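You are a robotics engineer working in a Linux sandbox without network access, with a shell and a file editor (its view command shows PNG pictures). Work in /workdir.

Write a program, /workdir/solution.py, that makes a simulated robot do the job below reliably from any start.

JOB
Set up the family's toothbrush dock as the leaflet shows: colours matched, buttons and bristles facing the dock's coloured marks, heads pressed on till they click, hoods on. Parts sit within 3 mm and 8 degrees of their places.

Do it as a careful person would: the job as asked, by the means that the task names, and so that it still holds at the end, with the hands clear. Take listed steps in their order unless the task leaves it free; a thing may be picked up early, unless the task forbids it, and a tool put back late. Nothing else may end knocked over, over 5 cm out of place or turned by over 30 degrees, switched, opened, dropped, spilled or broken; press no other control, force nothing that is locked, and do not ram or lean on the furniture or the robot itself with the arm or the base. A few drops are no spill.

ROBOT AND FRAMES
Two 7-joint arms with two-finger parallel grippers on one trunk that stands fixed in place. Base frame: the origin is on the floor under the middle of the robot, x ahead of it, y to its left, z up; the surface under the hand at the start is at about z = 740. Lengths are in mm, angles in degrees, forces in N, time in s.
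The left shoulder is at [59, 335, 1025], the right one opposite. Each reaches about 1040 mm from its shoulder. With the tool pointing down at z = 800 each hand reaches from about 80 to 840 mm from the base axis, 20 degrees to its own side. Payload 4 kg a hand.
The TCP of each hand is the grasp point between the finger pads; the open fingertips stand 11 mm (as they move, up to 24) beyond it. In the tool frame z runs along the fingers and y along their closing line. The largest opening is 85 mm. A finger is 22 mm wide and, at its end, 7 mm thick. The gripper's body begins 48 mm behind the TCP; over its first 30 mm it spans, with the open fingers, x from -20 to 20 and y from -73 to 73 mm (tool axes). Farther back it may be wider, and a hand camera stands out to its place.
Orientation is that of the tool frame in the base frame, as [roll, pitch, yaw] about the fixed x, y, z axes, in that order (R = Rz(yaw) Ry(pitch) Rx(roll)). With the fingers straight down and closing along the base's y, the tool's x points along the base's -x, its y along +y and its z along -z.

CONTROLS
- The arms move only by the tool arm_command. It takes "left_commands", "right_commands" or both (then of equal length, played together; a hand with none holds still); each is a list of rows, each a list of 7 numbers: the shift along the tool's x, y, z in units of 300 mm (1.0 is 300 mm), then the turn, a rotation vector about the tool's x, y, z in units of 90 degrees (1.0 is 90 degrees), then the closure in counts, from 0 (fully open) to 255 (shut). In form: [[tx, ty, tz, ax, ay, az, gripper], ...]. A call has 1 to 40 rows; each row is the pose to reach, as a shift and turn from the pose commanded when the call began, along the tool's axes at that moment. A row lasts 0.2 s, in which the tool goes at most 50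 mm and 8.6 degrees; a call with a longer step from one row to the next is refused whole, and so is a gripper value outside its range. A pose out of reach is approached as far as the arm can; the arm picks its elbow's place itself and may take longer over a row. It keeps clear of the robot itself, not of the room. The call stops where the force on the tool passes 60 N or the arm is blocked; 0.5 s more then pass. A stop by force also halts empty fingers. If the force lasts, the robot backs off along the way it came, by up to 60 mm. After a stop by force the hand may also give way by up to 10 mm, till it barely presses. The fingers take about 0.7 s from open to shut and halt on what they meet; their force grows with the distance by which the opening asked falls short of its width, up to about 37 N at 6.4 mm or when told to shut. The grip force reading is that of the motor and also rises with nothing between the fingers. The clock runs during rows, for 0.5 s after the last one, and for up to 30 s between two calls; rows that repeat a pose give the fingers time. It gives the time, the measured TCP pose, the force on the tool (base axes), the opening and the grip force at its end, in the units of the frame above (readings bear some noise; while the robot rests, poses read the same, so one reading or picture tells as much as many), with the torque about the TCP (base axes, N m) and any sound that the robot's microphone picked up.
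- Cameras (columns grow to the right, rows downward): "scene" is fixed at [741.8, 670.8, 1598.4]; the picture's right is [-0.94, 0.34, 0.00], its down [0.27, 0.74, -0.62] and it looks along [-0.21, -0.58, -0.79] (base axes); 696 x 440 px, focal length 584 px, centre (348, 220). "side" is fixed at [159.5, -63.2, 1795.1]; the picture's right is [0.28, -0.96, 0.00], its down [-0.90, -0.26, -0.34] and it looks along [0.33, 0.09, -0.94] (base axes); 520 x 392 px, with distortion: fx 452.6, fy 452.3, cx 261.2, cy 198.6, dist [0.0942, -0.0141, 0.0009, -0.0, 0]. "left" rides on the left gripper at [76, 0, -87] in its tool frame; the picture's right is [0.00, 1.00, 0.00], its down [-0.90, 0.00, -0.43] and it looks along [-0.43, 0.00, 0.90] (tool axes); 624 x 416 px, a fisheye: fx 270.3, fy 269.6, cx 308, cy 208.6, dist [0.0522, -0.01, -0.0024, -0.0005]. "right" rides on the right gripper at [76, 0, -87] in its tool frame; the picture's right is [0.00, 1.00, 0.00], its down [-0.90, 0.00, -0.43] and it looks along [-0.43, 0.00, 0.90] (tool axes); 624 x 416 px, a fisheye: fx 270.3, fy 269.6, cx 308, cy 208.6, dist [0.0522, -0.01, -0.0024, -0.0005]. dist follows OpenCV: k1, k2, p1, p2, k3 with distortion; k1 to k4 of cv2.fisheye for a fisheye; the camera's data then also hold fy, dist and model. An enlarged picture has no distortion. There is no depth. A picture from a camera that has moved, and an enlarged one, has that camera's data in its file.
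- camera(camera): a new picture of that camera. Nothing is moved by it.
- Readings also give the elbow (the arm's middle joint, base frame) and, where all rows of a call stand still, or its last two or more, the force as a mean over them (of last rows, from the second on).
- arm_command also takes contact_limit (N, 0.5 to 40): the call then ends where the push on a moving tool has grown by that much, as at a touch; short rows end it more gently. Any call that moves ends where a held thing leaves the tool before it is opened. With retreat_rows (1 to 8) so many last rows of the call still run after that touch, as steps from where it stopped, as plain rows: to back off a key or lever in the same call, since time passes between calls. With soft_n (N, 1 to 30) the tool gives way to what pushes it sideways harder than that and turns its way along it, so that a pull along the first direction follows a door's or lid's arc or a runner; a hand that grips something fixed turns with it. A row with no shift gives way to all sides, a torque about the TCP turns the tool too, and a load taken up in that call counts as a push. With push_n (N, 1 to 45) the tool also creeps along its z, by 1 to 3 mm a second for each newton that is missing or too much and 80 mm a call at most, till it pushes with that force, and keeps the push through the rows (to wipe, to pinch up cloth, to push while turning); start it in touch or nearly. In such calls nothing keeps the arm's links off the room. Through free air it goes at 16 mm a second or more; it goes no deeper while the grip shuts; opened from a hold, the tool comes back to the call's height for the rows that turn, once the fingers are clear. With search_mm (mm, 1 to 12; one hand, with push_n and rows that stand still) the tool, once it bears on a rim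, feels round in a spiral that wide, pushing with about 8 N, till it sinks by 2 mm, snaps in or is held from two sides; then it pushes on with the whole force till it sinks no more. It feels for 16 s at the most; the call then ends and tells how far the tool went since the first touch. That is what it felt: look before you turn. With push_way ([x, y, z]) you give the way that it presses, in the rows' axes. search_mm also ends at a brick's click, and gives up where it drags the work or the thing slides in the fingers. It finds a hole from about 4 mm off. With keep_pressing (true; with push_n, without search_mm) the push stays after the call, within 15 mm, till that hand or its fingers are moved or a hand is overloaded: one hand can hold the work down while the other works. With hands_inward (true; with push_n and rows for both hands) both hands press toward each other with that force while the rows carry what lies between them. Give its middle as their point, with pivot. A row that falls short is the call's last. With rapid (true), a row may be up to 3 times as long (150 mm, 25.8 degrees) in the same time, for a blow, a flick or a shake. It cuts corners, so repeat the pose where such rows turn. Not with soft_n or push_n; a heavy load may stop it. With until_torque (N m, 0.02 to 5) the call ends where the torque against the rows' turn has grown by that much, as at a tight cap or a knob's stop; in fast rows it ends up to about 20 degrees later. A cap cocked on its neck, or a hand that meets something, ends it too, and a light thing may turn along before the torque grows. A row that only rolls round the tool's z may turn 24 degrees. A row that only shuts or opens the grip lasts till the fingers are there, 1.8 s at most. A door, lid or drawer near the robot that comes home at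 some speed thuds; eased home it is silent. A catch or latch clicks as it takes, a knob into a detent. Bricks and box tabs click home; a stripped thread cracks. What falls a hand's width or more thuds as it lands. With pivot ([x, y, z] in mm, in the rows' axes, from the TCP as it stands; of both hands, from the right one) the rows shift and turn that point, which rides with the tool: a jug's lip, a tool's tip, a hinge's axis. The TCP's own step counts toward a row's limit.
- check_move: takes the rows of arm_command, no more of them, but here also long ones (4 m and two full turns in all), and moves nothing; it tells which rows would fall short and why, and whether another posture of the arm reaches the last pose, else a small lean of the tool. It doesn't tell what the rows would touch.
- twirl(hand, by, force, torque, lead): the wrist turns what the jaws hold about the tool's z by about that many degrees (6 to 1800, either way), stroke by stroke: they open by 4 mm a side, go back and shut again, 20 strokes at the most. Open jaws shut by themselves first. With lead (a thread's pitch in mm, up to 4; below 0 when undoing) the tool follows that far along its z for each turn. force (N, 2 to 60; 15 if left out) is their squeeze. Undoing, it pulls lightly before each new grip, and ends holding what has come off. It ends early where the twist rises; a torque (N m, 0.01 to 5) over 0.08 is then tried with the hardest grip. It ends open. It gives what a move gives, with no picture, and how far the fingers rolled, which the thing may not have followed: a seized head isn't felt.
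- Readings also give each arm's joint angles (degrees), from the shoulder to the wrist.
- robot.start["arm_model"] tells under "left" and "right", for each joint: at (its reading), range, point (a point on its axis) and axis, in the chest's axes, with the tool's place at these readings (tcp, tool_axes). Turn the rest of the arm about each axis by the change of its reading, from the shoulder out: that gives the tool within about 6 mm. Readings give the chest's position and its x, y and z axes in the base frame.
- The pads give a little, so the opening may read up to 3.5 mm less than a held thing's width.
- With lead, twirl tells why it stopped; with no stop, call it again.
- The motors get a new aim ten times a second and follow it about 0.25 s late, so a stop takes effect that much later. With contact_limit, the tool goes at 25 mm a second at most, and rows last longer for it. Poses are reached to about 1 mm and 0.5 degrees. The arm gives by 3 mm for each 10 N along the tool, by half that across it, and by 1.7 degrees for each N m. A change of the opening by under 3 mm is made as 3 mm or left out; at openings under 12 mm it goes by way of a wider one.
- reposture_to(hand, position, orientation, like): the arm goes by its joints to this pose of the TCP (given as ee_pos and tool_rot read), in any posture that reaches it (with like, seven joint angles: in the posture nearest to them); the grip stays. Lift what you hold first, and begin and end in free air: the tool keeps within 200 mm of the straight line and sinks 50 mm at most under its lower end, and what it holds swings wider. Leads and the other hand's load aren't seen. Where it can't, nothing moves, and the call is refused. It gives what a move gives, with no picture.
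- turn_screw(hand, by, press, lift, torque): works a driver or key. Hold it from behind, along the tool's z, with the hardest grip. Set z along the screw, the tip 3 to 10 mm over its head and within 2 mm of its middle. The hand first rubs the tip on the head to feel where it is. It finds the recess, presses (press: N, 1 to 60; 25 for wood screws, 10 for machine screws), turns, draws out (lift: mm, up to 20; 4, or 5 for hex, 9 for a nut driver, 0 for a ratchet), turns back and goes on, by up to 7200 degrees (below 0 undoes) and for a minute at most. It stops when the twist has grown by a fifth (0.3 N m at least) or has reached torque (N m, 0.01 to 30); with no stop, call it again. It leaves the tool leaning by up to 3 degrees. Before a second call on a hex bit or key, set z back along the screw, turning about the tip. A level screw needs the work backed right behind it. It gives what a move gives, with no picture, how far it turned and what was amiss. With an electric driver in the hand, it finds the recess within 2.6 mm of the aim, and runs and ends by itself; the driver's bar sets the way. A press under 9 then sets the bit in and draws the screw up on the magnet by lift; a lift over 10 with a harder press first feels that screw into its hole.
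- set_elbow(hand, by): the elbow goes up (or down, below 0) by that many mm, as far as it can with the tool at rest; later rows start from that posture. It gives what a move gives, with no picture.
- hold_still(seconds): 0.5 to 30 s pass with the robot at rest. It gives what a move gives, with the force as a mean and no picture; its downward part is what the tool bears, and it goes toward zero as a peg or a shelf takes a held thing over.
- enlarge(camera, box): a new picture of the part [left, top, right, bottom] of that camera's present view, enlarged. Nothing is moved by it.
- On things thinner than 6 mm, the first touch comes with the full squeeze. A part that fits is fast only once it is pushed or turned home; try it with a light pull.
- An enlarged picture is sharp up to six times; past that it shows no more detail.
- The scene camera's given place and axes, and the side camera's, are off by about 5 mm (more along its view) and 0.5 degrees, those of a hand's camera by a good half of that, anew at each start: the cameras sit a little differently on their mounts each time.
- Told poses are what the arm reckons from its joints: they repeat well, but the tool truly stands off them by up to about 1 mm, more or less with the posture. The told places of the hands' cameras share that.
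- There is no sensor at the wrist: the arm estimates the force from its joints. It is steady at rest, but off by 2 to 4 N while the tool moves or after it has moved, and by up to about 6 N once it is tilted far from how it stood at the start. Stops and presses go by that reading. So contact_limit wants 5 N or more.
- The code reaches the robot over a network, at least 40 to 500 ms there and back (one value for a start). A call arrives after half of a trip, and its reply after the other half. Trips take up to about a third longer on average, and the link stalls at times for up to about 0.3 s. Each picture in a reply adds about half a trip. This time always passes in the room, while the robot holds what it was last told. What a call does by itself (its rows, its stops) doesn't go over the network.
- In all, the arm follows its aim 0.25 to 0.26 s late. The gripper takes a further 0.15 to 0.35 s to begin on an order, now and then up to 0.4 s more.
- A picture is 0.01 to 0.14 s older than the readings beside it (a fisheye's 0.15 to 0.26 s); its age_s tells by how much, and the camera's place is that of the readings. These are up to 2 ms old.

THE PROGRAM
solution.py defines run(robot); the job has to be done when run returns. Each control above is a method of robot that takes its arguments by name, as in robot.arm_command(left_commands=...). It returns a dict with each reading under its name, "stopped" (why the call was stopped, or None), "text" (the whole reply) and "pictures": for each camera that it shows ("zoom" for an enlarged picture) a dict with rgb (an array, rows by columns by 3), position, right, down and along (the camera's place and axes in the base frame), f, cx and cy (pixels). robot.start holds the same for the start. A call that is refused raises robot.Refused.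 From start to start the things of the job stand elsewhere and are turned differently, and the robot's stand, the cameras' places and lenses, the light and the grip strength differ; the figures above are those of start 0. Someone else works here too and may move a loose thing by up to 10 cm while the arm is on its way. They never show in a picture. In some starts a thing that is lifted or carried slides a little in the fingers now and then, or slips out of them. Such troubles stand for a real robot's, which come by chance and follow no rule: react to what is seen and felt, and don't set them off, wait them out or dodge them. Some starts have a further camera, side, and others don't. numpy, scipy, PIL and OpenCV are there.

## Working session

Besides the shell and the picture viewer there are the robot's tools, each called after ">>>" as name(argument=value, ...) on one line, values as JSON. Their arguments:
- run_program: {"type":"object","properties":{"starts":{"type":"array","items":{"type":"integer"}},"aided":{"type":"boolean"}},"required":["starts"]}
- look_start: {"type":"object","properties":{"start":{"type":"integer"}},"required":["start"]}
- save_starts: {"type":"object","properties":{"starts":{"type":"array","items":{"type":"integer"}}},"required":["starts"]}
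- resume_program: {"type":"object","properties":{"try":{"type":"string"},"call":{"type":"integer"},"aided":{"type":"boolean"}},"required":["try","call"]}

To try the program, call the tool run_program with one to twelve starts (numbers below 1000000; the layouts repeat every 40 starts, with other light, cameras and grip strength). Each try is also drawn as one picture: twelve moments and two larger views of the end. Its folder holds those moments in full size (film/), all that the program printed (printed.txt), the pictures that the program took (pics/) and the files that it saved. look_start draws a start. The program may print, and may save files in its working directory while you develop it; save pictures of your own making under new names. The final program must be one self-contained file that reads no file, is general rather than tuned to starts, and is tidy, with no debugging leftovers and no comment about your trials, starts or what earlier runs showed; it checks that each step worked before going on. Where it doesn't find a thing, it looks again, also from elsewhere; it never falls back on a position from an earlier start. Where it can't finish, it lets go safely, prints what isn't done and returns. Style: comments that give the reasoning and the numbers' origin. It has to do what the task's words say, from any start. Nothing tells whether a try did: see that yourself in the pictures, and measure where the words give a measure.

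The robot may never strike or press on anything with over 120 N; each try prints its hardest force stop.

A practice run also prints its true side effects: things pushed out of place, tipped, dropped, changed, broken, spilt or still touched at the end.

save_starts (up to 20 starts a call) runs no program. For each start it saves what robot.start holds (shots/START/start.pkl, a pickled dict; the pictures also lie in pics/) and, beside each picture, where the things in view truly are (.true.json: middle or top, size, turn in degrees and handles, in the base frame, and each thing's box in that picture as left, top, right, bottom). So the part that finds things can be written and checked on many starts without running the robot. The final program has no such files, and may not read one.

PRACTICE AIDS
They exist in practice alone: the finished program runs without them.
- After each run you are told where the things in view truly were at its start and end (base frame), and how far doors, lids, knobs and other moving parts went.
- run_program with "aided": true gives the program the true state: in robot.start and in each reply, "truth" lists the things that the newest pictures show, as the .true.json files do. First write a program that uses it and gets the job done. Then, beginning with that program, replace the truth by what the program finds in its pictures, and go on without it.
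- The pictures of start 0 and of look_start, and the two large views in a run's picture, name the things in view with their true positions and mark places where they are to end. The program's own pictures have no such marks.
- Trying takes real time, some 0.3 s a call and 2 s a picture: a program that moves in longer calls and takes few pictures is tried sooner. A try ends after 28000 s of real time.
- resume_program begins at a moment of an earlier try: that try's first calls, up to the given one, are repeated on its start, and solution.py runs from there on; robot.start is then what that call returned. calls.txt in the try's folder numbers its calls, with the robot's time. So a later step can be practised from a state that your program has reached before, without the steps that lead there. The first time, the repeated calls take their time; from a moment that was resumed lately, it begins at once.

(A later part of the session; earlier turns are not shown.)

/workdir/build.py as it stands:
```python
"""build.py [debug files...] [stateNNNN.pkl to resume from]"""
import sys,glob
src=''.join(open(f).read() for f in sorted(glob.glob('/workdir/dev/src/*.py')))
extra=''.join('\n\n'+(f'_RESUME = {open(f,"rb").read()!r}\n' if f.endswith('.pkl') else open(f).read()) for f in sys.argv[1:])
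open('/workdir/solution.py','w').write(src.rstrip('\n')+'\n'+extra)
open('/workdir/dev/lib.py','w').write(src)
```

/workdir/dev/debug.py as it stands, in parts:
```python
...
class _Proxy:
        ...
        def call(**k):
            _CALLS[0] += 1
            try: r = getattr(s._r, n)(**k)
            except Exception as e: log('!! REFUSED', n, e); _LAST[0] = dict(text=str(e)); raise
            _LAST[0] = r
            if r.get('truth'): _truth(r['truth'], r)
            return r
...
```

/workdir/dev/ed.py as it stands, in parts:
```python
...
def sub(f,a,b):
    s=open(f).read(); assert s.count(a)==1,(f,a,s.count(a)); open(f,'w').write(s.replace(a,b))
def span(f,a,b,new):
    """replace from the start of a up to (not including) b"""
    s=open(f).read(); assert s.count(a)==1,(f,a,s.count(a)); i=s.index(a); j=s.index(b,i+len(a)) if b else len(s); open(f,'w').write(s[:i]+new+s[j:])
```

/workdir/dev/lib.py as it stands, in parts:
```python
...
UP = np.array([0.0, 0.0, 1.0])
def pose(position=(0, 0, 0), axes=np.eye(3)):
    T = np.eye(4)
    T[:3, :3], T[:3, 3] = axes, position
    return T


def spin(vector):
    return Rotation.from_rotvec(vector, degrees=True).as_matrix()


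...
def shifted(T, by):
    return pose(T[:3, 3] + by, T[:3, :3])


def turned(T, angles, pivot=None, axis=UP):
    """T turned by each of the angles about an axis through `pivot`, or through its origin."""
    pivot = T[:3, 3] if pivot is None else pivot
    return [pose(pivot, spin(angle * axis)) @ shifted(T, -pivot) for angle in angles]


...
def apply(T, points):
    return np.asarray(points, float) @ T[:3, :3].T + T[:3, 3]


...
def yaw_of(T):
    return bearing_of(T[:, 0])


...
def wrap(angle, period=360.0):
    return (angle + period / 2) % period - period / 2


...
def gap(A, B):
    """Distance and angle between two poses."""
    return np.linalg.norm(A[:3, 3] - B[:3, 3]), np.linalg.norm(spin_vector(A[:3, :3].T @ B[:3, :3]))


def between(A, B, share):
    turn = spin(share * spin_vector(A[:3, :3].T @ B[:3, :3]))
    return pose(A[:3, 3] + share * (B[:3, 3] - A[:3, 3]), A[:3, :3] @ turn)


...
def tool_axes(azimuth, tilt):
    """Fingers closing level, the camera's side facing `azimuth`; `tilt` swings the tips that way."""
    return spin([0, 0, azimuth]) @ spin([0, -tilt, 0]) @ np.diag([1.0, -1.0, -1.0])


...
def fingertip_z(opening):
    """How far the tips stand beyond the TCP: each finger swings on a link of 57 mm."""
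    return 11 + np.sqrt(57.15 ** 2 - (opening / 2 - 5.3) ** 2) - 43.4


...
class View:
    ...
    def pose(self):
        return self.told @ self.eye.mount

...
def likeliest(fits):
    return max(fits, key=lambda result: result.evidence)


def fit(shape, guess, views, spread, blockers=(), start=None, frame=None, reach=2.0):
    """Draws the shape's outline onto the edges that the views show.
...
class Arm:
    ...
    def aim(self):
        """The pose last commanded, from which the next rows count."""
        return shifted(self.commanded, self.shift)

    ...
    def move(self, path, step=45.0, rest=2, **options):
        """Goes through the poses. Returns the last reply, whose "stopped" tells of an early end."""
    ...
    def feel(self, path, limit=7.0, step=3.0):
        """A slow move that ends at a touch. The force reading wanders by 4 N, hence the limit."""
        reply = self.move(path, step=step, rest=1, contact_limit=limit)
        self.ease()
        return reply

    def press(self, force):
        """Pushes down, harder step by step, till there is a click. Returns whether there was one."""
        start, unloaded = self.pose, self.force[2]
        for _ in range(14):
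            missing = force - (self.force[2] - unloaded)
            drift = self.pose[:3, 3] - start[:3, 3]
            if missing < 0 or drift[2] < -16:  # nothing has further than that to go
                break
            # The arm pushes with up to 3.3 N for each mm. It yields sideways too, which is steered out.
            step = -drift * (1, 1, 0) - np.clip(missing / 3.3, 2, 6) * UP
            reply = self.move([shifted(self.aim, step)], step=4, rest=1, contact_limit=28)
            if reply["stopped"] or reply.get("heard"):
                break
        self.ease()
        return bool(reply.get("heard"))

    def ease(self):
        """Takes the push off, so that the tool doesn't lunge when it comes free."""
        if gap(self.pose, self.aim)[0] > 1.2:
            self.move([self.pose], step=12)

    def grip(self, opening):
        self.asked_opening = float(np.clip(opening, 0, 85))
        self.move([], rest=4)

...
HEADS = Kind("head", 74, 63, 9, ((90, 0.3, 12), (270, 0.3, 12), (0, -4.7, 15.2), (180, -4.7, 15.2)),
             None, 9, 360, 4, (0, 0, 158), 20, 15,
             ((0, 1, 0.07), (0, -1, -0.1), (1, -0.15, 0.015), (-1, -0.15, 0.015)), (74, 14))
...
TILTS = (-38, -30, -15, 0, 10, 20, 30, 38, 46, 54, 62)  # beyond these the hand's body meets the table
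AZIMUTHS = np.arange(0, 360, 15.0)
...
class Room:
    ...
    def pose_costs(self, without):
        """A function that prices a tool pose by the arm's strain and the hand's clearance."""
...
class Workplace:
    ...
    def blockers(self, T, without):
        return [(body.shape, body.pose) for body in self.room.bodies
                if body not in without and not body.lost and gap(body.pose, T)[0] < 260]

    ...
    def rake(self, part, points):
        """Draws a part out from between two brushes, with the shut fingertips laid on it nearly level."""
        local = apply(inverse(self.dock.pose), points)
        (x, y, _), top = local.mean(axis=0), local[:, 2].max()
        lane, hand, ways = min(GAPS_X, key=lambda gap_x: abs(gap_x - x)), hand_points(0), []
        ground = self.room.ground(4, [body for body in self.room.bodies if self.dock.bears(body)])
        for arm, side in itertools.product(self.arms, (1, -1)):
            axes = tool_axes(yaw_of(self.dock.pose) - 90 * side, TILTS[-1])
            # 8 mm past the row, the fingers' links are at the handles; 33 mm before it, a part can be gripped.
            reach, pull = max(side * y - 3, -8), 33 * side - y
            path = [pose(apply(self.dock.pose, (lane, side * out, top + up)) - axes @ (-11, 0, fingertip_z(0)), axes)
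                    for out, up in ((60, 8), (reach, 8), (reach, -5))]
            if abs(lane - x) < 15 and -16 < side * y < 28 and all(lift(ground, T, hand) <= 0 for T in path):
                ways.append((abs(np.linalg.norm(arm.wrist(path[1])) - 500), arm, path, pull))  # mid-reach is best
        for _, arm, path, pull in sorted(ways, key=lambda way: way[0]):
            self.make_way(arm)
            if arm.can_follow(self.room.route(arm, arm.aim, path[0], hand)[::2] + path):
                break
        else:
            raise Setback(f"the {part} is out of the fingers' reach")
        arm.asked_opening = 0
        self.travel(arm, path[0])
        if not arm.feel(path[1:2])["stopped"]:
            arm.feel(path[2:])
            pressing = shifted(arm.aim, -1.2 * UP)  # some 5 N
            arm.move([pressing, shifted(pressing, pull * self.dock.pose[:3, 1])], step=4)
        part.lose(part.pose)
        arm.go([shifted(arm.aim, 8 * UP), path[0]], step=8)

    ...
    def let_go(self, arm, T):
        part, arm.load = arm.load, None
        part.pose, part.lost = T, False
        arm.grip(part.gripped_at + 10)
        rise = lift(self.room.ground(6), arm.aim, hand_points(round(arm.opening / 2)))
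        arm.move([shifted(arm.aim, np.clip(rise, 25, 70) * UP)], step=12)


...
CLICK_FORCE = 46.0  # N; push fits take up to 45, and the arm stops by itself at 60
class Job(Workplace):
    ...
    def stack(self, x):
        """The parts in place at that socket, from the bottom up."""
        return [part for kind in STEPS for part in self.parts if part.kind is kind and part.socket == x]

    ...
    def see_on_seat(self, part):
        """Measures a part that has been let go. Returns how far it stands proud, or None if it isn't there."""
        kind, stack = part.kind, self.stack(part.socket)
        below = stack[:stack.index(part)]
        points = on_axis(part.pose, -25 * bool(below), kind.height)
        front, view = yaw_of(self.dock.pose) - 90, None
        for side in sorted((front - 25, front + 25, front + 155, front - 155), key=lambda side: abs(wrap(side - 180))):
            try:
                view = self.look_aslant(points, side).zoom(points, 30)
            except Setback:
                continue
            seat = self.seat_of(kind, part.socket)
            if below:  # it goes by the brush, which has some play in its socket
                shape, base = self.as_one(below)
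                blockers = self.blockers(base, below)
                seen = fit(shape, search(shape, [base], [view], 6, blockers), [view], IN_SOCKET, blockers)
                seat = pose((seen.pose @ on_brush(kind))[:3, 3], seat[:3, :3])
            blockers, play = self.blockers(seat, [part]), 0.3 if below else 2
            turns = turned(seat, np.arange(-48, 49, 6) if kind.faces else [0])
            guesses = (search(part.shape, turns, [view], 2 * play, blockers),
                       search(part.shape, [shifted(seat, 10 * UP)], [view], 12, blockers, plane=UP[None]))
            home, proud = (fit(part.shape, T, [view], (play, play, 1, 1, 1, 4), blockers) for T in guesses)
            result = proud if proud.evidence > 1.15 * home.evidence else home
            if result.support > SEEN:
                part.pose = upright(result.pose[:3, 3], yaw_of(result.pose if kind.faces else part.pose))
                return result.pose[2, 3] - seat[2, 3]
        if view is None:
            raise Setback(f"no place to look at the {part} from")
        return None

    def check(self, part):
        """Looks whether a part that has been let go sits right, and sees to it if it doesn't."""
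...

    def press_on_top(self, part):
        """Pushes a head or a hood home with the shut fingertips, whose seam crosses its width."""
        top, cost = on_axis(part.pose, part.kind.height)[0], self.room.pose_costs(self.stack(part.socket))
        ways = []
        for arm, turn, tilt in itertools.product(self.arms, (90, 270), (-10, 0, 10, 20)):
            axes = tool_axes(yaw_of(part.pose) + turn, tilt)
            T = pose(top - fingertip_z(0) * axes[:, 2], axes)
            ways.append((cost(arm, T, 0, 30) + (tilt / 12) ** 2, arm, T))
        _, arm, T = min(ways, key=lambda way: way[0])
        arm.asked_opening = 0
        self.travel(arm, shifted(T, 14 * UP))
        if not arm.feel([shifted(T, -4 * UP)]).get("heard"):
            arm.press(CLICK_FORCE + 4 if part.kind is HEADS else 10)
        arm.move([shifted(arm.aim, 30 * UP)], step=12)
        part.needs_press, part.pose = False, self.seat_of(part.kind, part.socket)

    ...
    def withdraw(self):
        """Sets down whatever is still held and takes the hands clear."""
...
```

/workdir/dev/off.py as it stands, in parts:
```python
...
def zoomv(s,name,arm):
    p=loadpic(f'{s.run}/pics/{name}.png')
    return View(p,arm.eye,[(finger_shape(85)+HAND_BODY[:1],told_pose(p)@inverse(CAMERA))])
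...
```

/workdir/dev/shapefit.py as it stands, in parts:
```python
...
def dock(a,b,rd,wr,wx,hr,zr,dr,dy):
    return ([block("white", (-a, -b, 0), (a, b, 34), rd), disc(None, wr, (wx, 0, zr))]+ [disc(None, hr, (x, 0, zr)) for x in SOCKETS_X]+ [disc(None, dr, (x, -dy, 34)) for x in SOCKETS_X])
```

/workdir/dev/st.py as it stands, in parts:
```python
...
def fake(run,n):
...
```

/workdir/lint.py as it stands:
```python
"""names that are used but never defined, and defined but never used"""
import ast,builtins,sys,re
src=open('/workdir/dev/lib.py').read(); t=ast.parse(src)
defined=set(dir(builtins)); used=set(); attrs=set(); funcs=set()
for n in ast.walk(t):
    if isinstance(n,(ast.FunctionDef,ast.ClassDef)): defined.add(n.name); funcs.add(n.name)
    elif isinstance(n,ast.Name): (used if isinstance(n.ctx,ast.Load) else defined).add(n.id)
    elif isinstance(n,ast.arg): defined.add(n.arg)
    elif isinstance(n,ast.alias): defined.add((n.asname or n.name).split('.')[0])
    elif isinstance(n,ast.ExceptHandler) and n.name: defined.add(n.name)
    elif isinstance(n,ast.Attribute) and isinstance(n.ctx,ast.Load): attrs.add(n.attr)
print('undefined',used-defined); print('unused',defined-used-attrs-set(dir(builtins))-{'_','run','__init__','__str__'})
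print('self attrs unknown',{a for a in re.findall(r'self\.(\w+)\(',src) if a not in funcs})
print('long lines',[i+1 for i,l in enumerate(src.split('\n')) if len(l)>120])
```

```bash
cd /workdir && cat dev/ed.py dev/t_yaw.py dev/st.py; cat dev/debug.py; cat sm
```

```text
S='/workdir/dev/src/10_shapes.py';V='/workdir/dev/src/20_vision.py';U='/workdir/dev/src/30_survey.py';A='/workdir/dev/src/40_arm.py';P='/workdir/dev/src/50_plan.py';J='/workdir/dev/src/60_job.py';D='/workdir/dev/debug.py';H='/workdir/dev/src/00_head.py'
def sub(f,a,b):
    s=open(f).read(); assert s.count(a)==1,(f,a,s.count(a)); open(f,'w').write(s.replace(a,b))
def span(f,a,b,new):
    """replace from the start of a up to (not including) b"""
    s=open(f).read(); assert s.count(a)==1,(f,a,s.count(a)); i=s.index(a); j=s.index(b,i+len(a)) if b else len(s); open(f,'w').write(s[:i]+new+s[j:])
from off import *
s=fake('046_start687',419); s.run='/workdir/runs/045_start687'
head=[p for p in s.stack(-135.0) if p.kind is HEADS][0]; stack=s.stack(-135.0); below=stack[:-1]
print(yaw_of(s.dock.pose))
for n in 471,479,487,496:
  for arm in s.arms:
    view=zoomv(s,f'{n}_zoom',arm)
    seat=s.seat_of(HEADS,-135.0)
    shape, base = s.as_one(below); bl=s.blockers(base,below)
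    seen = fit(shape, search(shape, [base], [view], 6, bl), [view], IN_SOCKET, bl)
    seat = pose((seen.pose @ on_brush(HEADS))[:3, 3], seat[:3, :3]); bl=s.blockers(seat,[head]); play=.3
    g=(search(HEAD, turned(seat,np.arange(-48,49,6)), [view], 2*play, bl), search(HEAD,[shifted(seat,10*UP)],[view],12,bl,plane=UP[None]))
    out=[]
    for T in g:
        r=fit(HEAD,T,[view],(play,play,1,1,1,4),bl); out.append(f'{wrap(yaw_of(T)-yaw_of(seat)):.0f}>{wrap(yaw_of(r.pose)-yaw_of(seat)):.1f} z{r.pose[2,3]-seat[2,3]:.1f} s{r.support:.2f} e{r.evidence:.0f}')
    print(n,arm.side,f'base s{seen.support:.2f} lean{lean_of(seen.pose):.1f}',(seen.pose[:3,3]-base[:3,3]).round(1),out)
    print('    ',[f'{a}>{wrap(yaw_of(r.pose)-yaw_of(seat)):.0f} e{r.evidence:.0f}' for a in range(-24,25,6) for r in [fit(HEAD,search(HEAD,turned(seat,[a]),[view],.6,bl),[view],(play,play,1,1,1,4),bl)]])
"""offline job from a run's state"""
from dbg import *
import types
def fake(run,n):
    run=glob.glob(f'/workdir/runs/{run}*')[0]
    f=max(s for s in glob.glob(run+'/state*.pkl') if int(s[-8:-4])<=n); d=pickle.load(open(f,'rb'))
    st=pickle.load(open(glob.glob('/workdir/shots/*/start.pkl')[0],'rb'))
    s=Job(types.SimpleNamespace(start=st,Refused=KeyError))
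    for a, v in zip(s.arms, d['arms']): a.eye.mount, a.eye.table_tint, a.shift, a.commanded, a.asked_opening = v
    s.room.set_table(np.unpackbits(d['table'])[:GRID[..., 0].size].reshape(GRID.shape[:2]) > 0); s.colours = d['colours']
    s.dock, s.rack, s.leaflet = [Body(nm, sh, v[0]) for nm, sh, v in zip(('dock','rack','leaflet'),(DOCK, RACK, LEAFLET), d['fixed'])]
    s.parts = []
    for k, c, T, more in d['parts']:
        s.parts.append(Part(STEPS[k], c, T)); vars(s.parts[-1]).update(more)
    s.room.bodies = [s.dock, s.leaflet, s.rack, *s.parts]; s.run=run
    return s
def wide(s,name):
    p=loadpic(f'{s.run}/pics/{name}.png'); arm=s.arms['left' in name]
    return View(p,arm.eye,[(finger_shape(85)+HAND_BODY[:1],told_pose(p)@inverse(CAMERA))])
def chart_im(c,box=(330,900,-550,550),k=3):
    i0,i1,j0,j1=[int(v) for v in ((box[0]-200)/3,(box[1]-200)/3,(box[2]+750)/3,(box[3]+750)/3)]
    c=np.asarray(c,np.float32)[i0:i1,j0:j1][::-1,::-1]
    if c.ndim==2: c=np.dstack([c]*3)
    return cv2.resize(np.uint8(np.clip(c,0,1)*255),None,fx=k,fy=k,interpolation=cv2.INTER_NEAREST)
# ======== debug hooks (dev builds only) ========
import pickle, time, traceback, os
np.set_printoptions(precision=1, suppress=True, linewidth=220)
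_LOG = open('log.txt', 'w'); _N = [0]; _T0 = time.time(); _CALLS = [0]; _LAST = [None]; _SEEN = {}
def log(*a): print(*a, file=_LOG, flush=True)
def _s(T): return '(%.1f %.1f %.1f y%.1f l%.1f)' % (*T[:3, 3], bearing_of(T[:, 2]) if 30 < lean_of(T) < 150 else yaw_of(T), lean_of(T))
def _t(T): return '(%.1f %.1f %.1f az%.0f t%.0f)' % (*T[:3, 3], *attitude(T))
def _draw(view, shape, T, blockers, label):
    l = Outline(shape, T, view, blockers, count=150); k = 400 / max(view.rgb.shape[:2])
    im = np.zeros((400, 400, 3), np.uint8); r = cv2.resize(view.rgb, None, fx=k, fy=k, interpolation=cv2.INTER_AREA); im[:r.shape[0], :r.shape[1]] = r[:400, :400]
    if len(l.points):
        w = max(0.5 * l.scale, 2.5); m, q = l.edges(view, w)
        for p, mm, qq in zip(l.pixels, m, q):
            cv2.circle(im, tuple(np.int32(np.round(((p + .5) * k - .5) * 16))), 12, (0, 255, 0) if qq > 0.4 and abs(mm) < 0.6 * w else (255, 0, 0), -1, cv2.LINE_AA, 4)
    cv2.putText(im, label, (3, 393), 0, 0.45, (255, 255, 0), 1, cv2.LINE_AA)
    return im
_fit = fit
_sh = lambda s: [(p.corners, p.paint, p.facing) for p in s]
def fit(shape, guess, views, spread, blockers=(), **k):
    r = _fit(shape, guess, views, spread, blockers, **k); _N[0] += 1
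    who = [f.name for f in traceback.extract_stack() if not f.name.startswith('<') and f.name not in ('fit_at_rest', 'g', 'likeliest')][-2]
    log(f'    fit{_N[0]} {who} {_s(guess)}>{_s(r.pose)} s={r.support:.2f} e={r.evidence:.0f}')
    for i, v in enumerate(views[-3:]):
        cv2.imwrite(f'f{_N[0]:03d}_{i}.jpg', _draw(v, shape, r.pose, blockers, f'{_N[0]} {who} {r.support:.2f}')[..., ::-1], [1, 80])
    pickle.dump(dict(who=who, shape=_sh(shape), guess=guess, pose=r.pose, support=r.support, spread=spread, k={a: b for a, b in k.items() if a != 'eye'},
                     blockers=[(_sh(s), T) for s, T in blockers if len(s) < 6],
                     views=[dict(n=v.n, told=v.told, mount=v.eye.mount, tint=v.eye.table_tint, blockers=[(_sh(s), T) for s, T in v.blockers]) for v in views]), _PK); _PK.flush()
    return r
_PK = open('fits.pkl', 'wb')
_vi = View.__init__
def _vinit(self, picture, *a, **k):
    _vi(self, picture, *a, **k); self.n = tuple(picture['position']) + (picture['f'], picture['cx'], picture['cy'])
View.__init__ = _vinit
def _wrap(cls, name, before=None, after=None):
    f = getattr(cls, name)
    def g(self, *a, **k):
        if before:
            t = before(self, *a, **k)
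            if t: log(t)
        r = f(self, *a, **k)
        if after:
            t = after(self, r, *a, **k)
            if t: log(t)
        return r
    setattr(cls, name, g)
def _after_move(s, r, path, *a, **k):
    who = [f.name for f in traceback.extract_stack() if f.name not in ('g', 'go', 'feel', 'travel', '_after_move', '_dropping', 'ease')][-1]
    e = (s.pose[:3, 3] - path[-1][:3, 3]) if len(path) else ''
    return f'      #{_CALLS[0]} {s.side[0]} {who} {_t(s.pose)} e{e} w{s.opening} F{s.force} J{s.joints.round().astype(int)}' + (f' STOP {r["stopped"].split(": ")[-1][:40]}' if r['stopped'] else '') + (f' HEARD {r["heard"]}' if r.get('heard') else '')
def _dump(s):
    d = dict(arms=[(a.eye.mount, a.eye.table_tint, a.shift, a.commanded, a.asked_opening) for a in s.arms], table=np.packbits(s.room.table), colours=s.colours,
             fixed=[(b.pose, b.lost) for b in (s.dock, s.rack, s.leaflet)],
             parts=[(STEPS.index(p.kind), p.colour, p.pose, {k: v for k, v in vars(p).items() if isinstance(v, (bool, float, int, type(None), np.floating)) and k != 'colour'}) for p in s.parts])
    pickle.dump(d, open(f'state{_CALLS[0]:04d}.pkl', 'wb'))
def _restore(s, d):
    for a, v in zip(s.arms, d['arms']): a.eye.mount, a.eye.table_tint, _, _, a.asked_opening = v
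    s.room.set_table(np.unpackbits(d['table'])[:GRID[..., 0].size].reshape(GRID.shape[:2]) > 0); s.colours = d['colours']
    s.dock, s.rack, s.leaflet = [Body(n, sh, v[0]) for n, sh, v in zip(('dock', 'rack', 'leaflet'), (DOCK, RACK, LEAFLET), d['fixed'])]
    s.dock.lost, s.rack.lost = d['fixed'][0][1], d['fixed'][1][1]
    s.parts = []
    for k, c, T, more in d['parts']:
        s.parts.append(Part(STEPS[k], c, T)); vars(s.parts[-1]).update(more)
    s.room.bodies = [s.dock, s.leaflet, s.rack, *s.parts]
_wrap(Arm, 'move', after=_after_move)
_wrap(Arm, 'raise_elbow', before=lambda s: abs(s.joints[2]) > 25 and f'      elbow {s.side} J{s.joints.round().astype(int)}')
_wrap(Arm, 'can_follow', after=lambda s, r, *a: None if r else f'   check failed {s.side}: {_LAST[0]["text"].split("fall short")[-1][:12]} {_LAST[0]["text"].split("(",1)[-1][:130]}')
_wrap(Job, 'advance', before=lambda s: _dump(s) if s.colours and not any(a.load for a in s.arms) else None)
_wrap(Job, 'fill', before=lambda s, k, x: f'FILL {k.name} {x} call {_CALLS[0]} real {time.time()-_T0:.0f}')
_wrap(Job, 'find', before=lambda s, b: f'FIND {b} {_s(b.pose)} call {_CALLS[0]} real {time.time()-_T0:.0f}', after=lambda s, r, b: f'  FOUND {b} lost={b.lost} {_s(b.pose)}')
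_wrap(Job, 'suspects', after=lambda s, r, *a: f'  suspects {[(round(float(o),2), p.round().tolist()) for o, p in r]} lost: {[str(b) for b in s.room.bodies if b.lost]}')
_wrap(Job, 'turn_in_place', before=lambda s, p, a: f'  TURN {p} {p.socket} by {a:.1f} call {_CALLS[0]}')
_wrap(Job, 'take', before=lambda s, p: f'  TAKE {p.part} {_s(p.part.pose)} {p.arm.side} face {np.array(p.face)} tilt {p.tilt} open {p.opening} cost {p.cost:.1f} goal {_s(p.goal)}')
_wrap(Job, 'calibrate', after=lambda s, r, a, d: f'  MOUNT {a.side} {len(r)} views {a.eye.mount[:3,3]} {10 * spin_vector(a.eye.mount[:3,:3])} dock {_s(s.dock.pose)}')
_wrap(Job, 'put', before=lambda s, a, x, g: f'  PUT call {_CALLS[0]}')
_wrap(Job, 'check', before=lambda s, p: f'CHECK {p} {p.socket} call {_CALLS[0]}')
_wrap(Job, 'see_on_seat', after=lambda s, r, p: f'   off {None if r is None else round(r, 1)} {_s(inverse(s.seat_of(p.kind, p.socket)) @ p.pose)}')
_wrap(Job, 'fetch', before=lambda s, p, t: f'  DRAG {p} lost={p.lost} n{len(t)} {t.mean(0)} {np.ptp(t, axis=0)} call {_CALLS[0]}')
_wrap(Job, 'set_down', before=lambda s, a, g: f'  SETDOWN {_s(g)} call {_CALLS[0]}')
for _n in 'measure_socket', 'measure_stack': _wrap(Job, _n, after=lambda s, r, *a: f'   seat {_s(r)}')
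_wrap(Job, 'take_stock', after=lambda s, r, *a: 'PARTS ' + '; '.join(f'{p} {p.pose[:2,3].round().astype(int)}' + ' LOST' * p.lost for p in s.parts) + f' dock {_s(s.dock.pose)}')
_adv = Job.advance
def _advance(s):
    try: return _adv(s)
    except (ValueError, IndexError, cv2.error): log('!! ERROR', traceback.format_exc()); raise
Job.advance = _advance
_si = Setback.__init__
def _sinit(self, *a): _si(self, *a); log('!! SETBACK', *a, 'call', _CALLS[0])
Setback.__init__ = _sinit
_HELD = {}
def _truth(tr, r):
    things = tr['things'] if isinstance(tr, dict) else tr
    out = []; skip = None
    for arm in (_JOB[0].arms if _JOB else []):
        if arm.load and arm.side + '_ee_pos' in r:
            T = pose(r[arm.side + '_ee_pos'], Rotation.from_euler('xyz', r[arm.side + '_tool_rot'], degrees=True).as_matrix())
            mid = apply(T @ arm.held, arm.load.corners); mid = (mid.min(0) + mid.max(0)) / 2
            same = [t for t in things if arm.load.kind.name in t['name'] and 'centre' in t and 'rack' not in t['name'] and np.linalg.norm(t['centre'] - mid) < 25]
            if same:
                skip = t = min(same, key=lambda t: np.linalg.norm(t['centre'] - mid)); loc = apply(inverse(T), t['centre'])
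                key = arm.side, id(arm.load), arm.load.gripped_at, arm.load.pose.tobytes(); old = _HELD.setdefault(key, loc)
                if np.linalg.norm(loc - old) > 2.2:
                    _HELD[key] = loc; log(f'!! SLID {arm.load} by {T[:3,:3] @ (loc - old)} tool {loc - old} t{t["tilt"]} call {_CALLS[0]}')
    for t in things:
        if t is skip: continue
        c = np.array(t.get('centre', t.get('top', [0, 0, 0]))); key = (*c, t.get('yaw') or 0, t.get('tilt') or 0); old = _SEEN.setdefault(t['name'], [])
        if not any(np.abs(np.subtract(o[:3], c)).max() < 2.5 and abs(wrap(o[3] - key[3])) < 3 and abs(o[4] - key[4]) < 3 for o in old):
            old.append(key); out.append(f"{t['name'].replace('toothbrush ', '').replace('collar ', '')} {c.astype(int)} y{key[3]:.0f} t{key[4]}")
    if out: log('        truth', '; '.join(out))
class _Proxy:
    def __init__(s, r): s._r = r; s.start = r.start; s.Refused = r.Refused
    def __getattr__(s, n):
        def call(**k):
            _CALLS[0] += 1
            try: r = getattr(s._r, n)(**k)
            except Exception as e: log('!! REFUSED', n, e); _LAST[0] = dict(text=str(e)); raise
            _LAST[0] = r
            if r.get('truth'): _truth(r['truth'], r)
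            return r
        return call
_RESUME = None; _HOOK = None; _JOB = []
def run(robot):
    try:
        proxy = _Proxy(robot)
        if _RESUME:
            proxy.start = dict(robot.start); proxy.start['pictures'] = {s: robot.camera(camera=s)['pictures'][s] for s in ('left', 'right')}
        job = Job(proxy)
        if _RESUME: _restore(job, pickle.loads(_RESUME))
        _JOB.append(job)
        if _HOOK: _HOOK(job)
        else: job.work(); job.withdraw(); job.report()
    except Exception: log(traceback.format_exc()); print(traceback.format_exc()[-300:])
    log('END calls', _CALLS[0], 'real', round(time.time() - _T0))
#!/bin/bash
# sm RUN : one-screen summary of a run's troubles
for r in "$@"; do f=$(ls -d /workdir/runs/$r* | head -1)/log.txt; echo "== $r"
grep -E "^(FIND|!!|END|Trace|[A-Za-z.]*Error)|FOUND|SETDOWN|TURN|DRAG|suspects|off None" $f | sed 's/  */ /g; s/ call / #/; s/SETBACK //; s/lost=False //; s/ real [0-9]*//; s/\.0\b//g; s/ lost: .*//' | grep -v "^FIND" | cut -c1-125 | uniq; tail -1 $f; done
```

```bash
cd /workdir && python3 build.py && cd dev && python3 t_yaw.py; grep -n "def search" -A45 src/20_vision.py
```

```text
-105.78081200724873
471 right base s0.92 lean0.5 [ 1.1 -1.5  0.8] ['6>17.6 z2.6 s0.59 e36', '0>17.5 z3.1 s0.59 e36']
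     ['-24>-16 e23', '-18>-15 e21', '-12>1 e77', '-6>1 e77', '0>18 e36', '6>18 e36', '12>18 e37', '18>27 e27', '24>28 e4']
471 left base s0.93 lean0.5 [ 0.1 -0.1  0.6] ['6>17.7 z2.6 s0.58 e34', '0>10.5 z3.1 s0.60 e38']
     ['-24>-16 e24', '-18>-15 e24', '-12>-11 e25', '-6>1 e88', '0>11 e39', '6>18 e34', '12>18 e35', '18>28 e19', '24>32 e11']
479 right base s0.92 lean0.5 [ 1.8 -0.9  0.8] ['6>17.4 z2.4 s0.62 e41', '0>10.9 z3.0 s0.60 e38']
     ['-24>-16 e23', '-18>1 e87', '-12>1 e87', '-6>8 e37', '0>18 e34', '6>17 e41', '12>18 e40', '18>27 e29', '24>33 e20']
479 left base s0.92 lean0.4 [0.4 0.3 0.4] ['12>18.6 z4.0 s0.58 e34', '0>10.9 z2.8 s0.60 e37']
     ['-24>-16 e25', '-18>-15 e23', '-12>1 e89', '-6>1 e92', '0>9 e39', '6>18 e41', '12>19 e34', '18>28 e23', '24>33 e18']
487 right base s0.92 lean0.5 [ 1.6 -0.8  0.8] ['6>17.3 z2.4 s0.62 e40', '0>17.2 z2.8 s0.61 e39']
     ['-24>-15 e22', '-18>-15 e23', '-12>1 e85', '-6>7 e34', '0>11 e39', '6>17 e40', '12>18 e40', '18>24 e5', '24>33 e20']
487 left base s0.94 lean0.4 [0.4 0.4 0.5] ['0>0.8 z3.1 s0.87 e87', '0>11.0 z2.8 s0.62 e41']
     ['-24>-15 e22', '-18>-15 e25', '-12>-11 e22', '-6>1 e91', '0>1 e87', '6>18 e40', '12>18 e39', '18>28 e22', '24>33 e22']
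496 right base s0.96 lean0.5 [ 1.6 -0.7  0.7] ['6>17.1 z2.4 s0.64 e43', '0>17.0 z2.8 s0.63 e42']
     ['-24>-15 e27', '-18>-15 e23', '-12>1 e85', '-6>9 e37', '0>9 e40', '6>17 e43', '12>17 e41', '18>28 e30', '24>33 e22']
496 left base s0.95 lean0.3 [0.2 0.4 0.4] ['0>0.8 z3.0 s0.86 e85', '0>11.3 z2.7 s0.62 e40']
     ['-24>-15 e27', '-18>-15 e23', '-12>1 e86', '-6>1 e89', '0>1 e85', '6>17 e41', '12>18 e38', '18>28 e24', '24>33 e23']
225:def search(shape, guesses, views, reach, blockers=(), plane=np.eye(3)[:2]):
226-    """The best of the guessed poses, each shifted by up to `reach` along the rows of `plane`."""
227-    step = max(reach / 20, 0.4)
228-    grid = np.array(list(itertools.product(np.arange(-reach, reach + step / 2, step), repeat=len(plane))))
229-    best_score, best = -np.inf, None
230-    for T in guesses:
231-        score = -1e-6 * np.abs(grid).sum(axis=1)  # where nothing shows, the guess stands
232-        for view in views:
233-            line = Outline(shape, T, view, blockers, count=120)
234-            if len(line.points):
235-                points = apply(T, line.points)
236-                rates = np.array([view.pixels(points + way) - line.pixels for way in plane])
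237-                merits = line.scores(view, np.einsum("ga,anp->gnp", grid, rates), step)
238-                score += line.pitch * (merits - 0.15 * len(points))  # 0.15 a point comes by chance
239-        if score.max() > best_score:
240-            best_score, best = score.max(), shifted(T, grid[score.argmax()] @ plane)
241-    return best
242-
243-
244-class Fit(collections.namedtuple("Fit", "pose support length")):
245-    """`support` is the share of the outline's visible `length` that lies on edges."""
246-
247-    @property
248-    def evidence(self):
249-        """For comparing poses that show more or less of a thing. A wrong pose has a support near 0.4."""
250-        return self.length * (self.support - 0.4)
251-
252-
253-def likeliest(fits):
254-    return max(fits, key=lambda result: result.evidence)
255-
256-
257-def fit(shape, guess, views, spread, blockers=(), start=None, frame=None, reach=2.0):
258-    """Draws the shape's outline onto the edges that the views show.
259-
260-    The pose is expected within `spread` (three shifts, three turns) of `guess`, along and about the
261-    axes of `frame`. The fit begins at `start`, with edges up to `reach` away.
262-    """
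263-    frame = guess if frame is None else frame
264-    local, spread, change = inverse(frame) @ guess, np.array(spread, float), np.zeros(6)
265-    if start is not None:
266-        first = inverse(frame) @ start @ inverse(local)
267-        change[:] = [*first[:3, 3], *spin_vector(first[:3, :3])]
268-
269-    def placed(values):
270-        return frame @ nudge(values) @ local
```

```bash
cd /workdir/dev && cat > e052.py <<'EOF'
from ed import *
span(A, '    def press(self, force):', '    def ease(self):', '''    def press(self, force):
        """Pushes down, harder step by step, till there is a click. Returns whether there was one."""
        start, unloaded, peak = self.pose, self.force[2], 0.0
        for _ in range(14):
            push, drift = self.force[2] - unloaded, self.pose[:3, 3] - start[:3, 3]
            peak = max(peak, push)
            if peak >= force or drift[2] < -16:  # nothing has further than that to go
                break
            # The arm pushes with up to 3.3 N for each mm. It yields sideways and tips too, which is steered out.
            T = pose(self.aim[:3, 3] - drift * (1, 1, 0), start[:3, :3] @ self.pose[:3, :3].T @ self.aim[:3, :3])
            path = [shifted(T, -np.clip((force - push) / 3.3, 2, 6) * UP)]
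            # Far out it is only 0.8 N for each mm, and a call can't end 30 mm short of its aim. There
            # each harder push is let up again within its call.
            if gap(path[0], self.pose)[0] > 28:
                peak = min(peak + 6, force)
                path = [between(self.pose, T, peak / max(push, 16))] * 2 + [T]
            reply = self.move(path, step=4, rest=1, contact_limit=28)
            if reply["stopped"] or reply.get("heard"):
                break
        self.ease()
        return bool(reply.get("heard"))

''')
sub(J, '''            blockers, play = self.blockers(seat, [part]), 0.3 if below else 2
''', '''            blockers, play = self.blockers(seat, [part]), 0.3 if below else 2
            spread = play, play, 1, 1, 1, 4
''')
sub(J, '''[view], (play, play, 1, 1, 1, 4), blockers) for T in guesses)
            result = proud if proud.evidence > 1.15 * home.evidence else home
''', '''[view], spread, blockers) for T in guesses)
            result = proud if proud.evidence > 1.15 * home.evidence else home
            if kind is HEADS and result.support < 0.7:  # it half fits with each tuft taken for the next
                result = likeliest(fit(part.shape, T, [view], spread, blockers)
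                                   for T in turned(result.pose, range(-30, 31, 6)))
''')
span(J, '    def press_on_top(self, part):', '        arm.asked_opening = 0\n', '''    def press_on_top(self, part):
        """Pushes a head or a hood home with the shut fingertips."""
        ways, cost = [], self.room.pose_costs(self.stack(part.socket))
        for arm, turn, tilt in itertools.product(self.arms, AZIMUTHS, TILTS):
            # Steep fingers push with their ends, the seam across the head's width. Slanting ones
            # would slide off, so they set their lower edge into the step between its back and its tufts.
            slanting = abs(tilt) > 20
            if slanting or turn % 180 == 90:
                axes = tool_axes(yaw_of(part.pose) + turn, tilt)
                top = apply(part.pose, (0, -3.5 * (slanting and part.kind is HEADS), part.kind.height))
                T = pose(top - axes @ (-11 * np.sign(tilt) * slanting, 0, fingertip_z(0)), axes)
                ways.append((cost(arm, T, 0, 30) + (tilt / 12) ** 2, arm, T))
        _, arm, T = min(ways, key=lambda way: way[0])
''')
sub(J, "arm.feel([shifted(T, -4 * UP)]).get", "arm.feel([shifted(T, -6 * UP)]).get")
EOF
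python3 e052.py && cd .. && python3 build.py && python3 lint.py; cd dev; cat > t_yaw2.py <<'EOF'
from off import *
s=fake('046_start687',419); s.run='/workdir/runs/045_start687'
head=[p for p in s.stack(-135.0) if p.kind is HEADS][0]; stack=s.stack(-135.0); below=stack[:-1]
for n in 471,479,487,496:
  for arm in s.arms:
    view=zoomv(s,f'{n}_zoom',arm)
    class A:
        def zoom(self,*a): return view
    s.look_aslant=lambda *a: A()
    was=head.pose; pr=s.see_on_seat(head); print(n,arm.side,round(pr,1),round(wrap(yaw_of(head.pose)-yaw_of(s.dock.pose)),1)); head.pose=was
EOF
python3 t_yaw2.py; ls ../runs/046_start687/*.pkl | tr '\n' ' '; grep -n "FILL head" ../runs/046_start687/log.txt
```

```text
undefined set()
unused set()
self attrs unknown set()
long lines []
471 right 3.4 1.2
471 left 3.3 1.0
479 right 3.4 1.1
479 left 4.7 1.2
487 right 3.4 0.8
487 left 3.1 0.8
496 right 3.4 0.9
496 left 3.0 0.8
../runs/046_start687/fits.pkl ../runs/046_start687/state0058.pkl ../runs/046_start687/state0080.pkl ../runs/046_start687/state0083.pkl ../runs/046_start687/state0112.pkl ../runs/046_start687/state0117.pkl ../runs/046_start687/state0142.pkl ../runs/046_start687/state0147.pkl ../runs/046_start687/state0170.pkl ../runs/046_start687/state0175.pkl ../runs/046_start687/state0198.pkl ../runs/046_start687/state0203.pkl ../runs/046_start687/state0226.pkl ../runs/046_start687/state0229.pkl ../runs/046_start687/state0250.pkl ../runs/046_start687/state0253.pkl ../runs/046_start687/state0275.pkl ../runs/046_start687/state0278.pkl ../runs/046_start687/state0301.pkl ../runs/046_start687/state0304.pkl ../runs/046_start687/state0308.pkl ../runs/046_start687/state0311.pkl ../runs/046_start687/state0315.pkl ../runs/046_start687/state0354.pkl ../runs/046_start687/state0357.pkl ../runs/046_start687/state0361.pkl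 ../runs/046_start687/state0378.pkl ../runs/046_start687/state0419.pkl ../runs/046_start687/state0422.pkl ../runs/046_start687/state0458.pkl ../runs/046_start687/state0461.pkl ../runs/046_start687/state0501.pkl ../runs/046_start687/state0504.pkl ../runs/046_start687/state0510.pkl ../runs/046_start687/state0530.pkl ../runs/046_start687/state0533.pkl ../runs/046_start687/state0538.pkl ../runs/046_start687/state0555.pkl ../runs/046_start687/state0578.pkl ../runs/046_start687/state0581.pkl ../runs/046_start687/state0604.pkl ../runs/046_start687/state0607.pkl ../runs/046_start687/state0611.pkl ../runs/046_start687/state0634.pkl ../runs/046_start687/state0637.pkl ../runs/046_start687/state0640.pkl ../runs/046_start687/state0645.pkl ../runs/046_start687/state0648.pkl ../runs/046_start687/state0653.pkl ../runs/046_start687/state0656.pkl ../runs/046_start687/state0661.pkl ../runs/046_start687/state0664.pkl ../runs/046_start687/state0669.pkl ../runs/046_start687/state0672.pkl 382:FILL head -75.0 call 304 real 644
386:FILL head -75.0 call 308 real 650
390:FILL head -75.0 call 311 real 654
394:FILL head -75.0 call 315 real 669
439:FILL head -135.0 call 357 real 778
443:FILL head -135.0 call 361 real 793
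461:FILL head -135.0 call 378 real 833
511:FILL head -15.0 call 422 real 946
556:FILL head 45.0 call 461 real 1041
```

```bash
cd /workdir && cat > dev/hook52.py <<'EOF'
def _HOOK(job):
    a = job.arms[1]; a.commanded = a.reading; a.asked_opening = 3
    head = [p for p in job.stack(-135.0) if p.kind is HEADS][0]
    a.grip(22); a.move([shifted(a.aim, 50 * UP)], step=12)
    head.needs_press, head.checked = True, False
    for _ in range(3):
        try: job.check(head)
        except Setback as e: print(e)
        if head.checked: break
    print('checked', head.checked)
    job.press_on_top(head)   # already home: the whole force
    job.check(head)
    job.withdraw()
EOF
python3 build.py dev/debug.py runs/046_start687/state0419.pkl dev/hook52.py
```

```text
(no output)
```

>>> resume_program(try="045_start687", call=416, aided=true)

```text
start 687: the program ran to its end; ended at 963 s after 38 calls; force stops 0; side effects: none; picture: runs/055_start687/film.png
truly, at the start (base frame, mm): toothbrush dock middle [794.0, -66.0, 757.0], turned -106.0 degrees; rinsing beaker middle [655.0, -57.0, 780.0], turned -161.0 degrees; teal toothbrush handle middle [817.0, 194.0, 825.0], turned -40.0 degrees; teal collar ring middle [598.0, 52.0, 744.0], turned 134.0 degrees; bristle hood middle [780.0, -270.0, 754.0], turned -146.0 degrees; pink toothbrush handle middle [606.0, 315.0, 825.0], turned -127.0 degrees; pink collar ring middle [692.0, 269.0, 744.0], turned 133.0 degrees; bristle hood middle [680.0, 114.0, 754.0], turned -156.0 degrees; yellow toothbrush handle middle [674.0, 164.0, 825.0], turned -70.0 degrees; yellow collar ring middle [729.0, 340.0, 744.0], turned 65.0 degrees; bristle hood middle [589.0, -376.0, 754.0], turned -70.0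 degrees; red toothbrush handle middle [516.0, 136.0, 825.0], turned -87.0 degrees; red collar ring middle [574.0, -198.0, 744.0], turned 26.0 degrees; bristle hood middle [567.0, 156.0, 754.0], turned 152.0 degrees; toothbrush head middle [657.0, -310.0, 793.0], turned -94.0 degrees; toothbrush head middle [653.0, -360.0, 793.0], turned -94.0 degrees
truly, at the end (base frame, mm): toothbrush dock middle [794.0, -66.0, 757.0], turned -106.0 degrees; rinsing beaker middle [761.0, -179.0, 802.0], turned -162.0 degrees; teal toothbrush handle middle [831.0, 64.0, 833.0], turned -105.0 degrees; teal collar ring middle [830.0, 64.0, 893.0], turned -167.0 degrees; bristle hood middle [780.0, -270.0, 754.0], turned -146.0 degrees; pink toothbrush handle middle [815.0, 6.0, 833.0], turned -105.0 degrees; pink collar ring middle [815.0, 6.0, 893.0], turned 57.0 degrees; bristle hood middle [680.0, 114.0, 754.0], turned -156.0 degrees; yellow toothbrush handle middle [798.0, -52.0, 834.0], turned -106.0 degrees; yellow collar ring middle [798.0, -51.0, 893.0], turned -12.0 degrees; bristle hood middle [589.0, -376.0, 754.0], turned -70.0 degrees; red toothbrush handle middle [782.0, -109.0, 834.0], turned -105.0 degrees; red collar ring middle [782.0, -109.0, 893.0], turned 85.0 degrees; bristle hood middle [567.0, 156.0, 754.0], turned 152.0 degrees; toothbrush head middle [657.0, -310.0, 793.0], turned -94.0 degrees; toothbrush head middle [653.0, -360.0, 793.0], turned -94.0 degrees
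the head didn't sit right
checked True
```

```bash
cd /workdir && cut -c1-190 runs/055_start687/log.txt | sed 's/ J\[[^]]*\]//'
```

```text
        truth dock [794 -66 757] y-106 t0; rinsing beaker [ 761 -179  802] y-162 t0; teal handle [831  64 834] y-105 t0; bristle hood [ 780 -270  754] y-146 t0; pink handle [815   6 833] y-1
      #1 l grip (823.0 64.7 981.1 az-15 t41) e w22.0 F[-1.  -1.   0.7]
      #2 l _HOOK (823.4 64.0 1030.9 az-15 t41) e[ 0.1 -0.5 -0.8] w22.0 F[-0.2 -0.7  0.7]
CHECK head -135.0 call 2
      #4 l look_from (661.3 46.1 1058.6 az-15 t30) e[ 0.2  0.2 -0.5] w85.2 F[-1.2 -1.5  0. ]
        truth teal ring [830  64 893] y-167 t0
    fit1 see_on_seat (830.3 64.4 749.9 y59.2 l0.0)>(831.0 64.3 750.4 y58.5 l0.4) s=0.92 e=109
    fit2 see_on_seat (830.5 64.7 899.4 y-99.8 l0.0)>(831.1 64.4 901.7 y-88.5 l2.8) s=0.60 e=39
    fit3 see_on_seat (829.9 64.5 898.6 y-105.8 l0.0)>(830.7 64.3 902.5 y-96.4 l3.3) s=0.60 e=38
    fit4 see_on_seat (831.1 64.4 901.7 y-118.5 l2.8)>(831.1 64.4 902.1 y-122.4 l2.7) s=0.49 e=19
    fit5 see_on_seat (831.1 64.4 901.7 y-112.5 l2.8)>(831.0 64.4 902.3 y-119.5 l2.9) s=0.52 e=23
    fit6 see_on_seat (831.1 64.4 901.7 y-106.5 l2.8)>(831.0 64.3 902.6 y-104.9 l3.8) s=0.85 e=84
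    fit7 see_on_seat (831.1 64.4 901.7 y-100.5 l2.8)>(830.9 64.3 902.7 y-104.8 l3.8) s=0.85 e=84
    fit8 see_on_seat (831.1 64.4 901.7 y-94.5 l2.8)>(831.0 64.3 902.6 y-104.4 l3.8) s=0.82 e=79
    fit9 see_on_seat (831.1 64.4 901.7 y-88.5 l2.8)>(831.1 64.4 902.1 y-87.5 l3.1) s=0.57 e=32
    fit10 see_on_seat (831.1 64.4 901.7 y-82.5 l2.8)>(831.1 64.4 902.1 y-78.0 l2.7) s=0.51 e=21
    fit11 see_on_seat (831.1 64.4 901.7 y-76.5 l2.8)>(831.1 64.4 901.9 y-72.1 l2.3) s=0.50 e=20
    fit12 see_on_seat (831.1 64.4 901.7 y-70.5 l2.8)>(831.1 64.4 902.0 y-71.4 l2.3) s=0.50 e=18
    fit13 see_on_seat (831.1 64.4 901.7 y-64.5 l2.8)>(831.1 64.4 902.1 y-61.3 l1.9) s=0.36 e=-8
    fit14 see_on_seat (831.1 64.4 901.7 y-58.5 l2.8)>(831.0 64.4 902.0 y-55.9 l1.4) s=0.33 e=-14
   off 3.3 (-1.5 -0.7 3.6 y0.9 l0.0)
      #7 l press_on_top (825.0 65.5 1016.7 az-15 t30) e[ 0.  -0.4 -0.6] w0.0 F[-1.  -0.6 -0.4]
      #8 l press_on_top (824.7 66.1 1003.2 az-15 t30) e[-0.3  0.2  5.9] w0.0 F[-0.8  0.3  2.8] STOP the force on the tool changed by as much
      #9 l press (825.3 65.4 1003.0 az-15 t31) e[ 0.6 -0.7  5.8] w0.0 F[-1.7 -0.6  6.3]
      #10 l press (825.6 66.2 1003.0 az-15 t31) e[ 1.5 -0.6 11.8] w0.0 F[-0.7 -0.8 11. ]
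      #11 l press (825.4 66.2 1002.9 az-15 t31) e[ 2.2 -0.5 17.7] w0.0 F[-0.6 -1.3 15.3]
      #12 l press (825.2 65.7 1002.8 az-15 t31) e[ 2.7 -0.9 23.6] w0.0 F[-1.2 -0.7 20.8]
      #13 l press (824.5 66.7 998.6 az-15 t30) e[ 2.5 -0.3 19.4] w0.0 F[-1.4 -1.4 17.4] HEARD snap
      #14 l press (824.4 66.7 999.0 az-15 t30) e[-0.1  0.   0.4] w0.0 F[-1.1 -1.5  1.1]
      #15 l press_on_top (824.5 66.6 1028.4 az-15 t30) e[ 0.  -0.1 -0.3] w0.0 F[-1.3 -0.2  0.1]
!! SETBACK the head didn't sit right call 15
CHECK head -135.0 call 15
      #17 l look_from (661.6 44.2 1059.2 az-15 t30) e[-0.  -0.2 -0.5] w85.2 F[-0.4 -0.5  0. ]
    fit15 see_on_seat (830.3 64.4 749.9 y59.2 l0.0)>(831.2 64.3 750.5 y59.8 l0.5) s=0.93 e=108
    fit16 see_on_seat (829.3 64.6 899.5 y-105.8 l0.0)>(829.5 64.2 900.5 y-104.9 l1.2) s=0.90 e=97
    fit17 see_on_seat (829.9 64.4 899.3 y-105.8 l0.0)>(829.9 64.3 899.8 y-104.9 l1.1) s=0.90 e=98
   off 1.0 (-1.0 -2.0 1.4 y0.9 l0.0)
      #20 l press_on_top (824.1 66.0 1015.9 az-15 t30) e[0.6 0.2 0.7] w0.0 F[-0.6 -2.   0.8]
      #21 l press_on_top (823.9 65.7 998.7 az-15 t30) e[ 0.4 -0.1  3.5] w0.0 F[-0.2 -2.3  4.3]
      #22 l press_on_top (823.8 65.9 998.8 az-15 t30) e[-0.1  0.2  0.1] w0.0 F[ 0.1 -1.7  1.5]
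      #23 l press (824.4 65.5 998.6 az-15 t31) e[ 0.5 -0.3  5.9] w0.0 F[-1.  -1.6  6.3]
      #24 l press (824.2 65.9 998.4 az-15 t31) e[ 0.9 -0.3 11.7] w0.0 F[-1.9 -1.7 11.3]
      #25 l press (824.6 65.7 998.3 az-15 t31) e[ 1.7 -0.5 17.6] w0.0 F[-2.4 -1.3 16.3]
      #26 l press (824.0 66.0 998.1 az-15 t30) e[ 1.9 -0.4 23.4] w0.0 F[-1.7 -1.6 21.8]
      #27 l press (824.0 65.4 998.1 az-15 t30) e[ 2.1 -0.9 23.4] w0.0 F[-2.  -1.2 20.2]
      #28 l press (823.9 66.1 998.0 az-15 t30) e[ 2.2 -0.7 23.3] w0.0 F[-2.9 -0.4 19.8]
      #29 l press (823.9 65.8 997.9 az-15 t30) e[ 2.3 -0.8 23.2] w0.0 F[-1.9  0.1 21.4]
      #30 l press (823.4 66.0 998.2 az-15 t30) e[ 1.9 -0.7 23.5] w0.0 F[-1.1 -1.1 19.9]
      #31 l press (826.5 66.3 998.6 az-15 t31) e[ 4.6 -0.3 23.9] w0.0 F[-1.2 -1.   3.3] STOP the force on the tool changed by as much
      #32 l press_on_top (826.1 65.8 1026.1 az-15 t30) e[-0.4 -0.5 -2.5] w0.0 F[-2.4 -0.9  0.5]
CHECK head -135.0 call 32
      #34 l look_from (662.1 44.6 1060.3 az-15 t30) e[0.5 0.1 0.6] w85.2 F[-1.1 -1.5  0.2]
    fit18 see_on_seat (831.1 64.4 749.9 y59.2 l0.0)>(832.0 64.4 750.5 y59.9 l0.6) s=0.93 e=107
    fit19 see_on_seat (829.8 64.1 899.5 y-105.8 l0.0)>(829.9 64.2 900.5 y-104.6 l0.8) s=0.90 e=96
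    fit20 see_on_seat (830.4 64.3 899.3 y-105.8 l0.0)>(830.3 64.3 899.8 y-104.7 l0.7) s=0.90 e=97
   off 1.1 (-1.1 -1.6 1.5 y1.2 l0.0)
      #36 l park (401.0 480.5 1030.9 az-0 t-0) e[1.  0.5 0.9] w85.2 F[-1.  -0.6  0.7]
END calls 36 real 101
```

```bash
cd /workdir && cat > dev/hook53.py <<'EOF'
def _HOOK(job):
    a = job.arms[1]; a.commanded = a.reading; a.asked_opening = 3
    head = [p for p in job.stack(-135.0) if p.kind is HEADS][0]
    pivot = apply(a.pose, (-5, 0, 18)); a.move(turned(a.pose, [3.0], pivot, spin([0, 0, -14.8])[:, 1]), step=3)
    print(a.press(CLICK_FORCE))
    print(a.press(CLICK_FORCE))
    a.load, head.gripped_at = head, 12
    job.let_go(a, head.pose)
    job.check(head)
    job.withdraw()
EOF
python3 build.py dev/debug.py runs/046_start687/state0419.pkl dev/hook53.py
```

```text
(no output)
```

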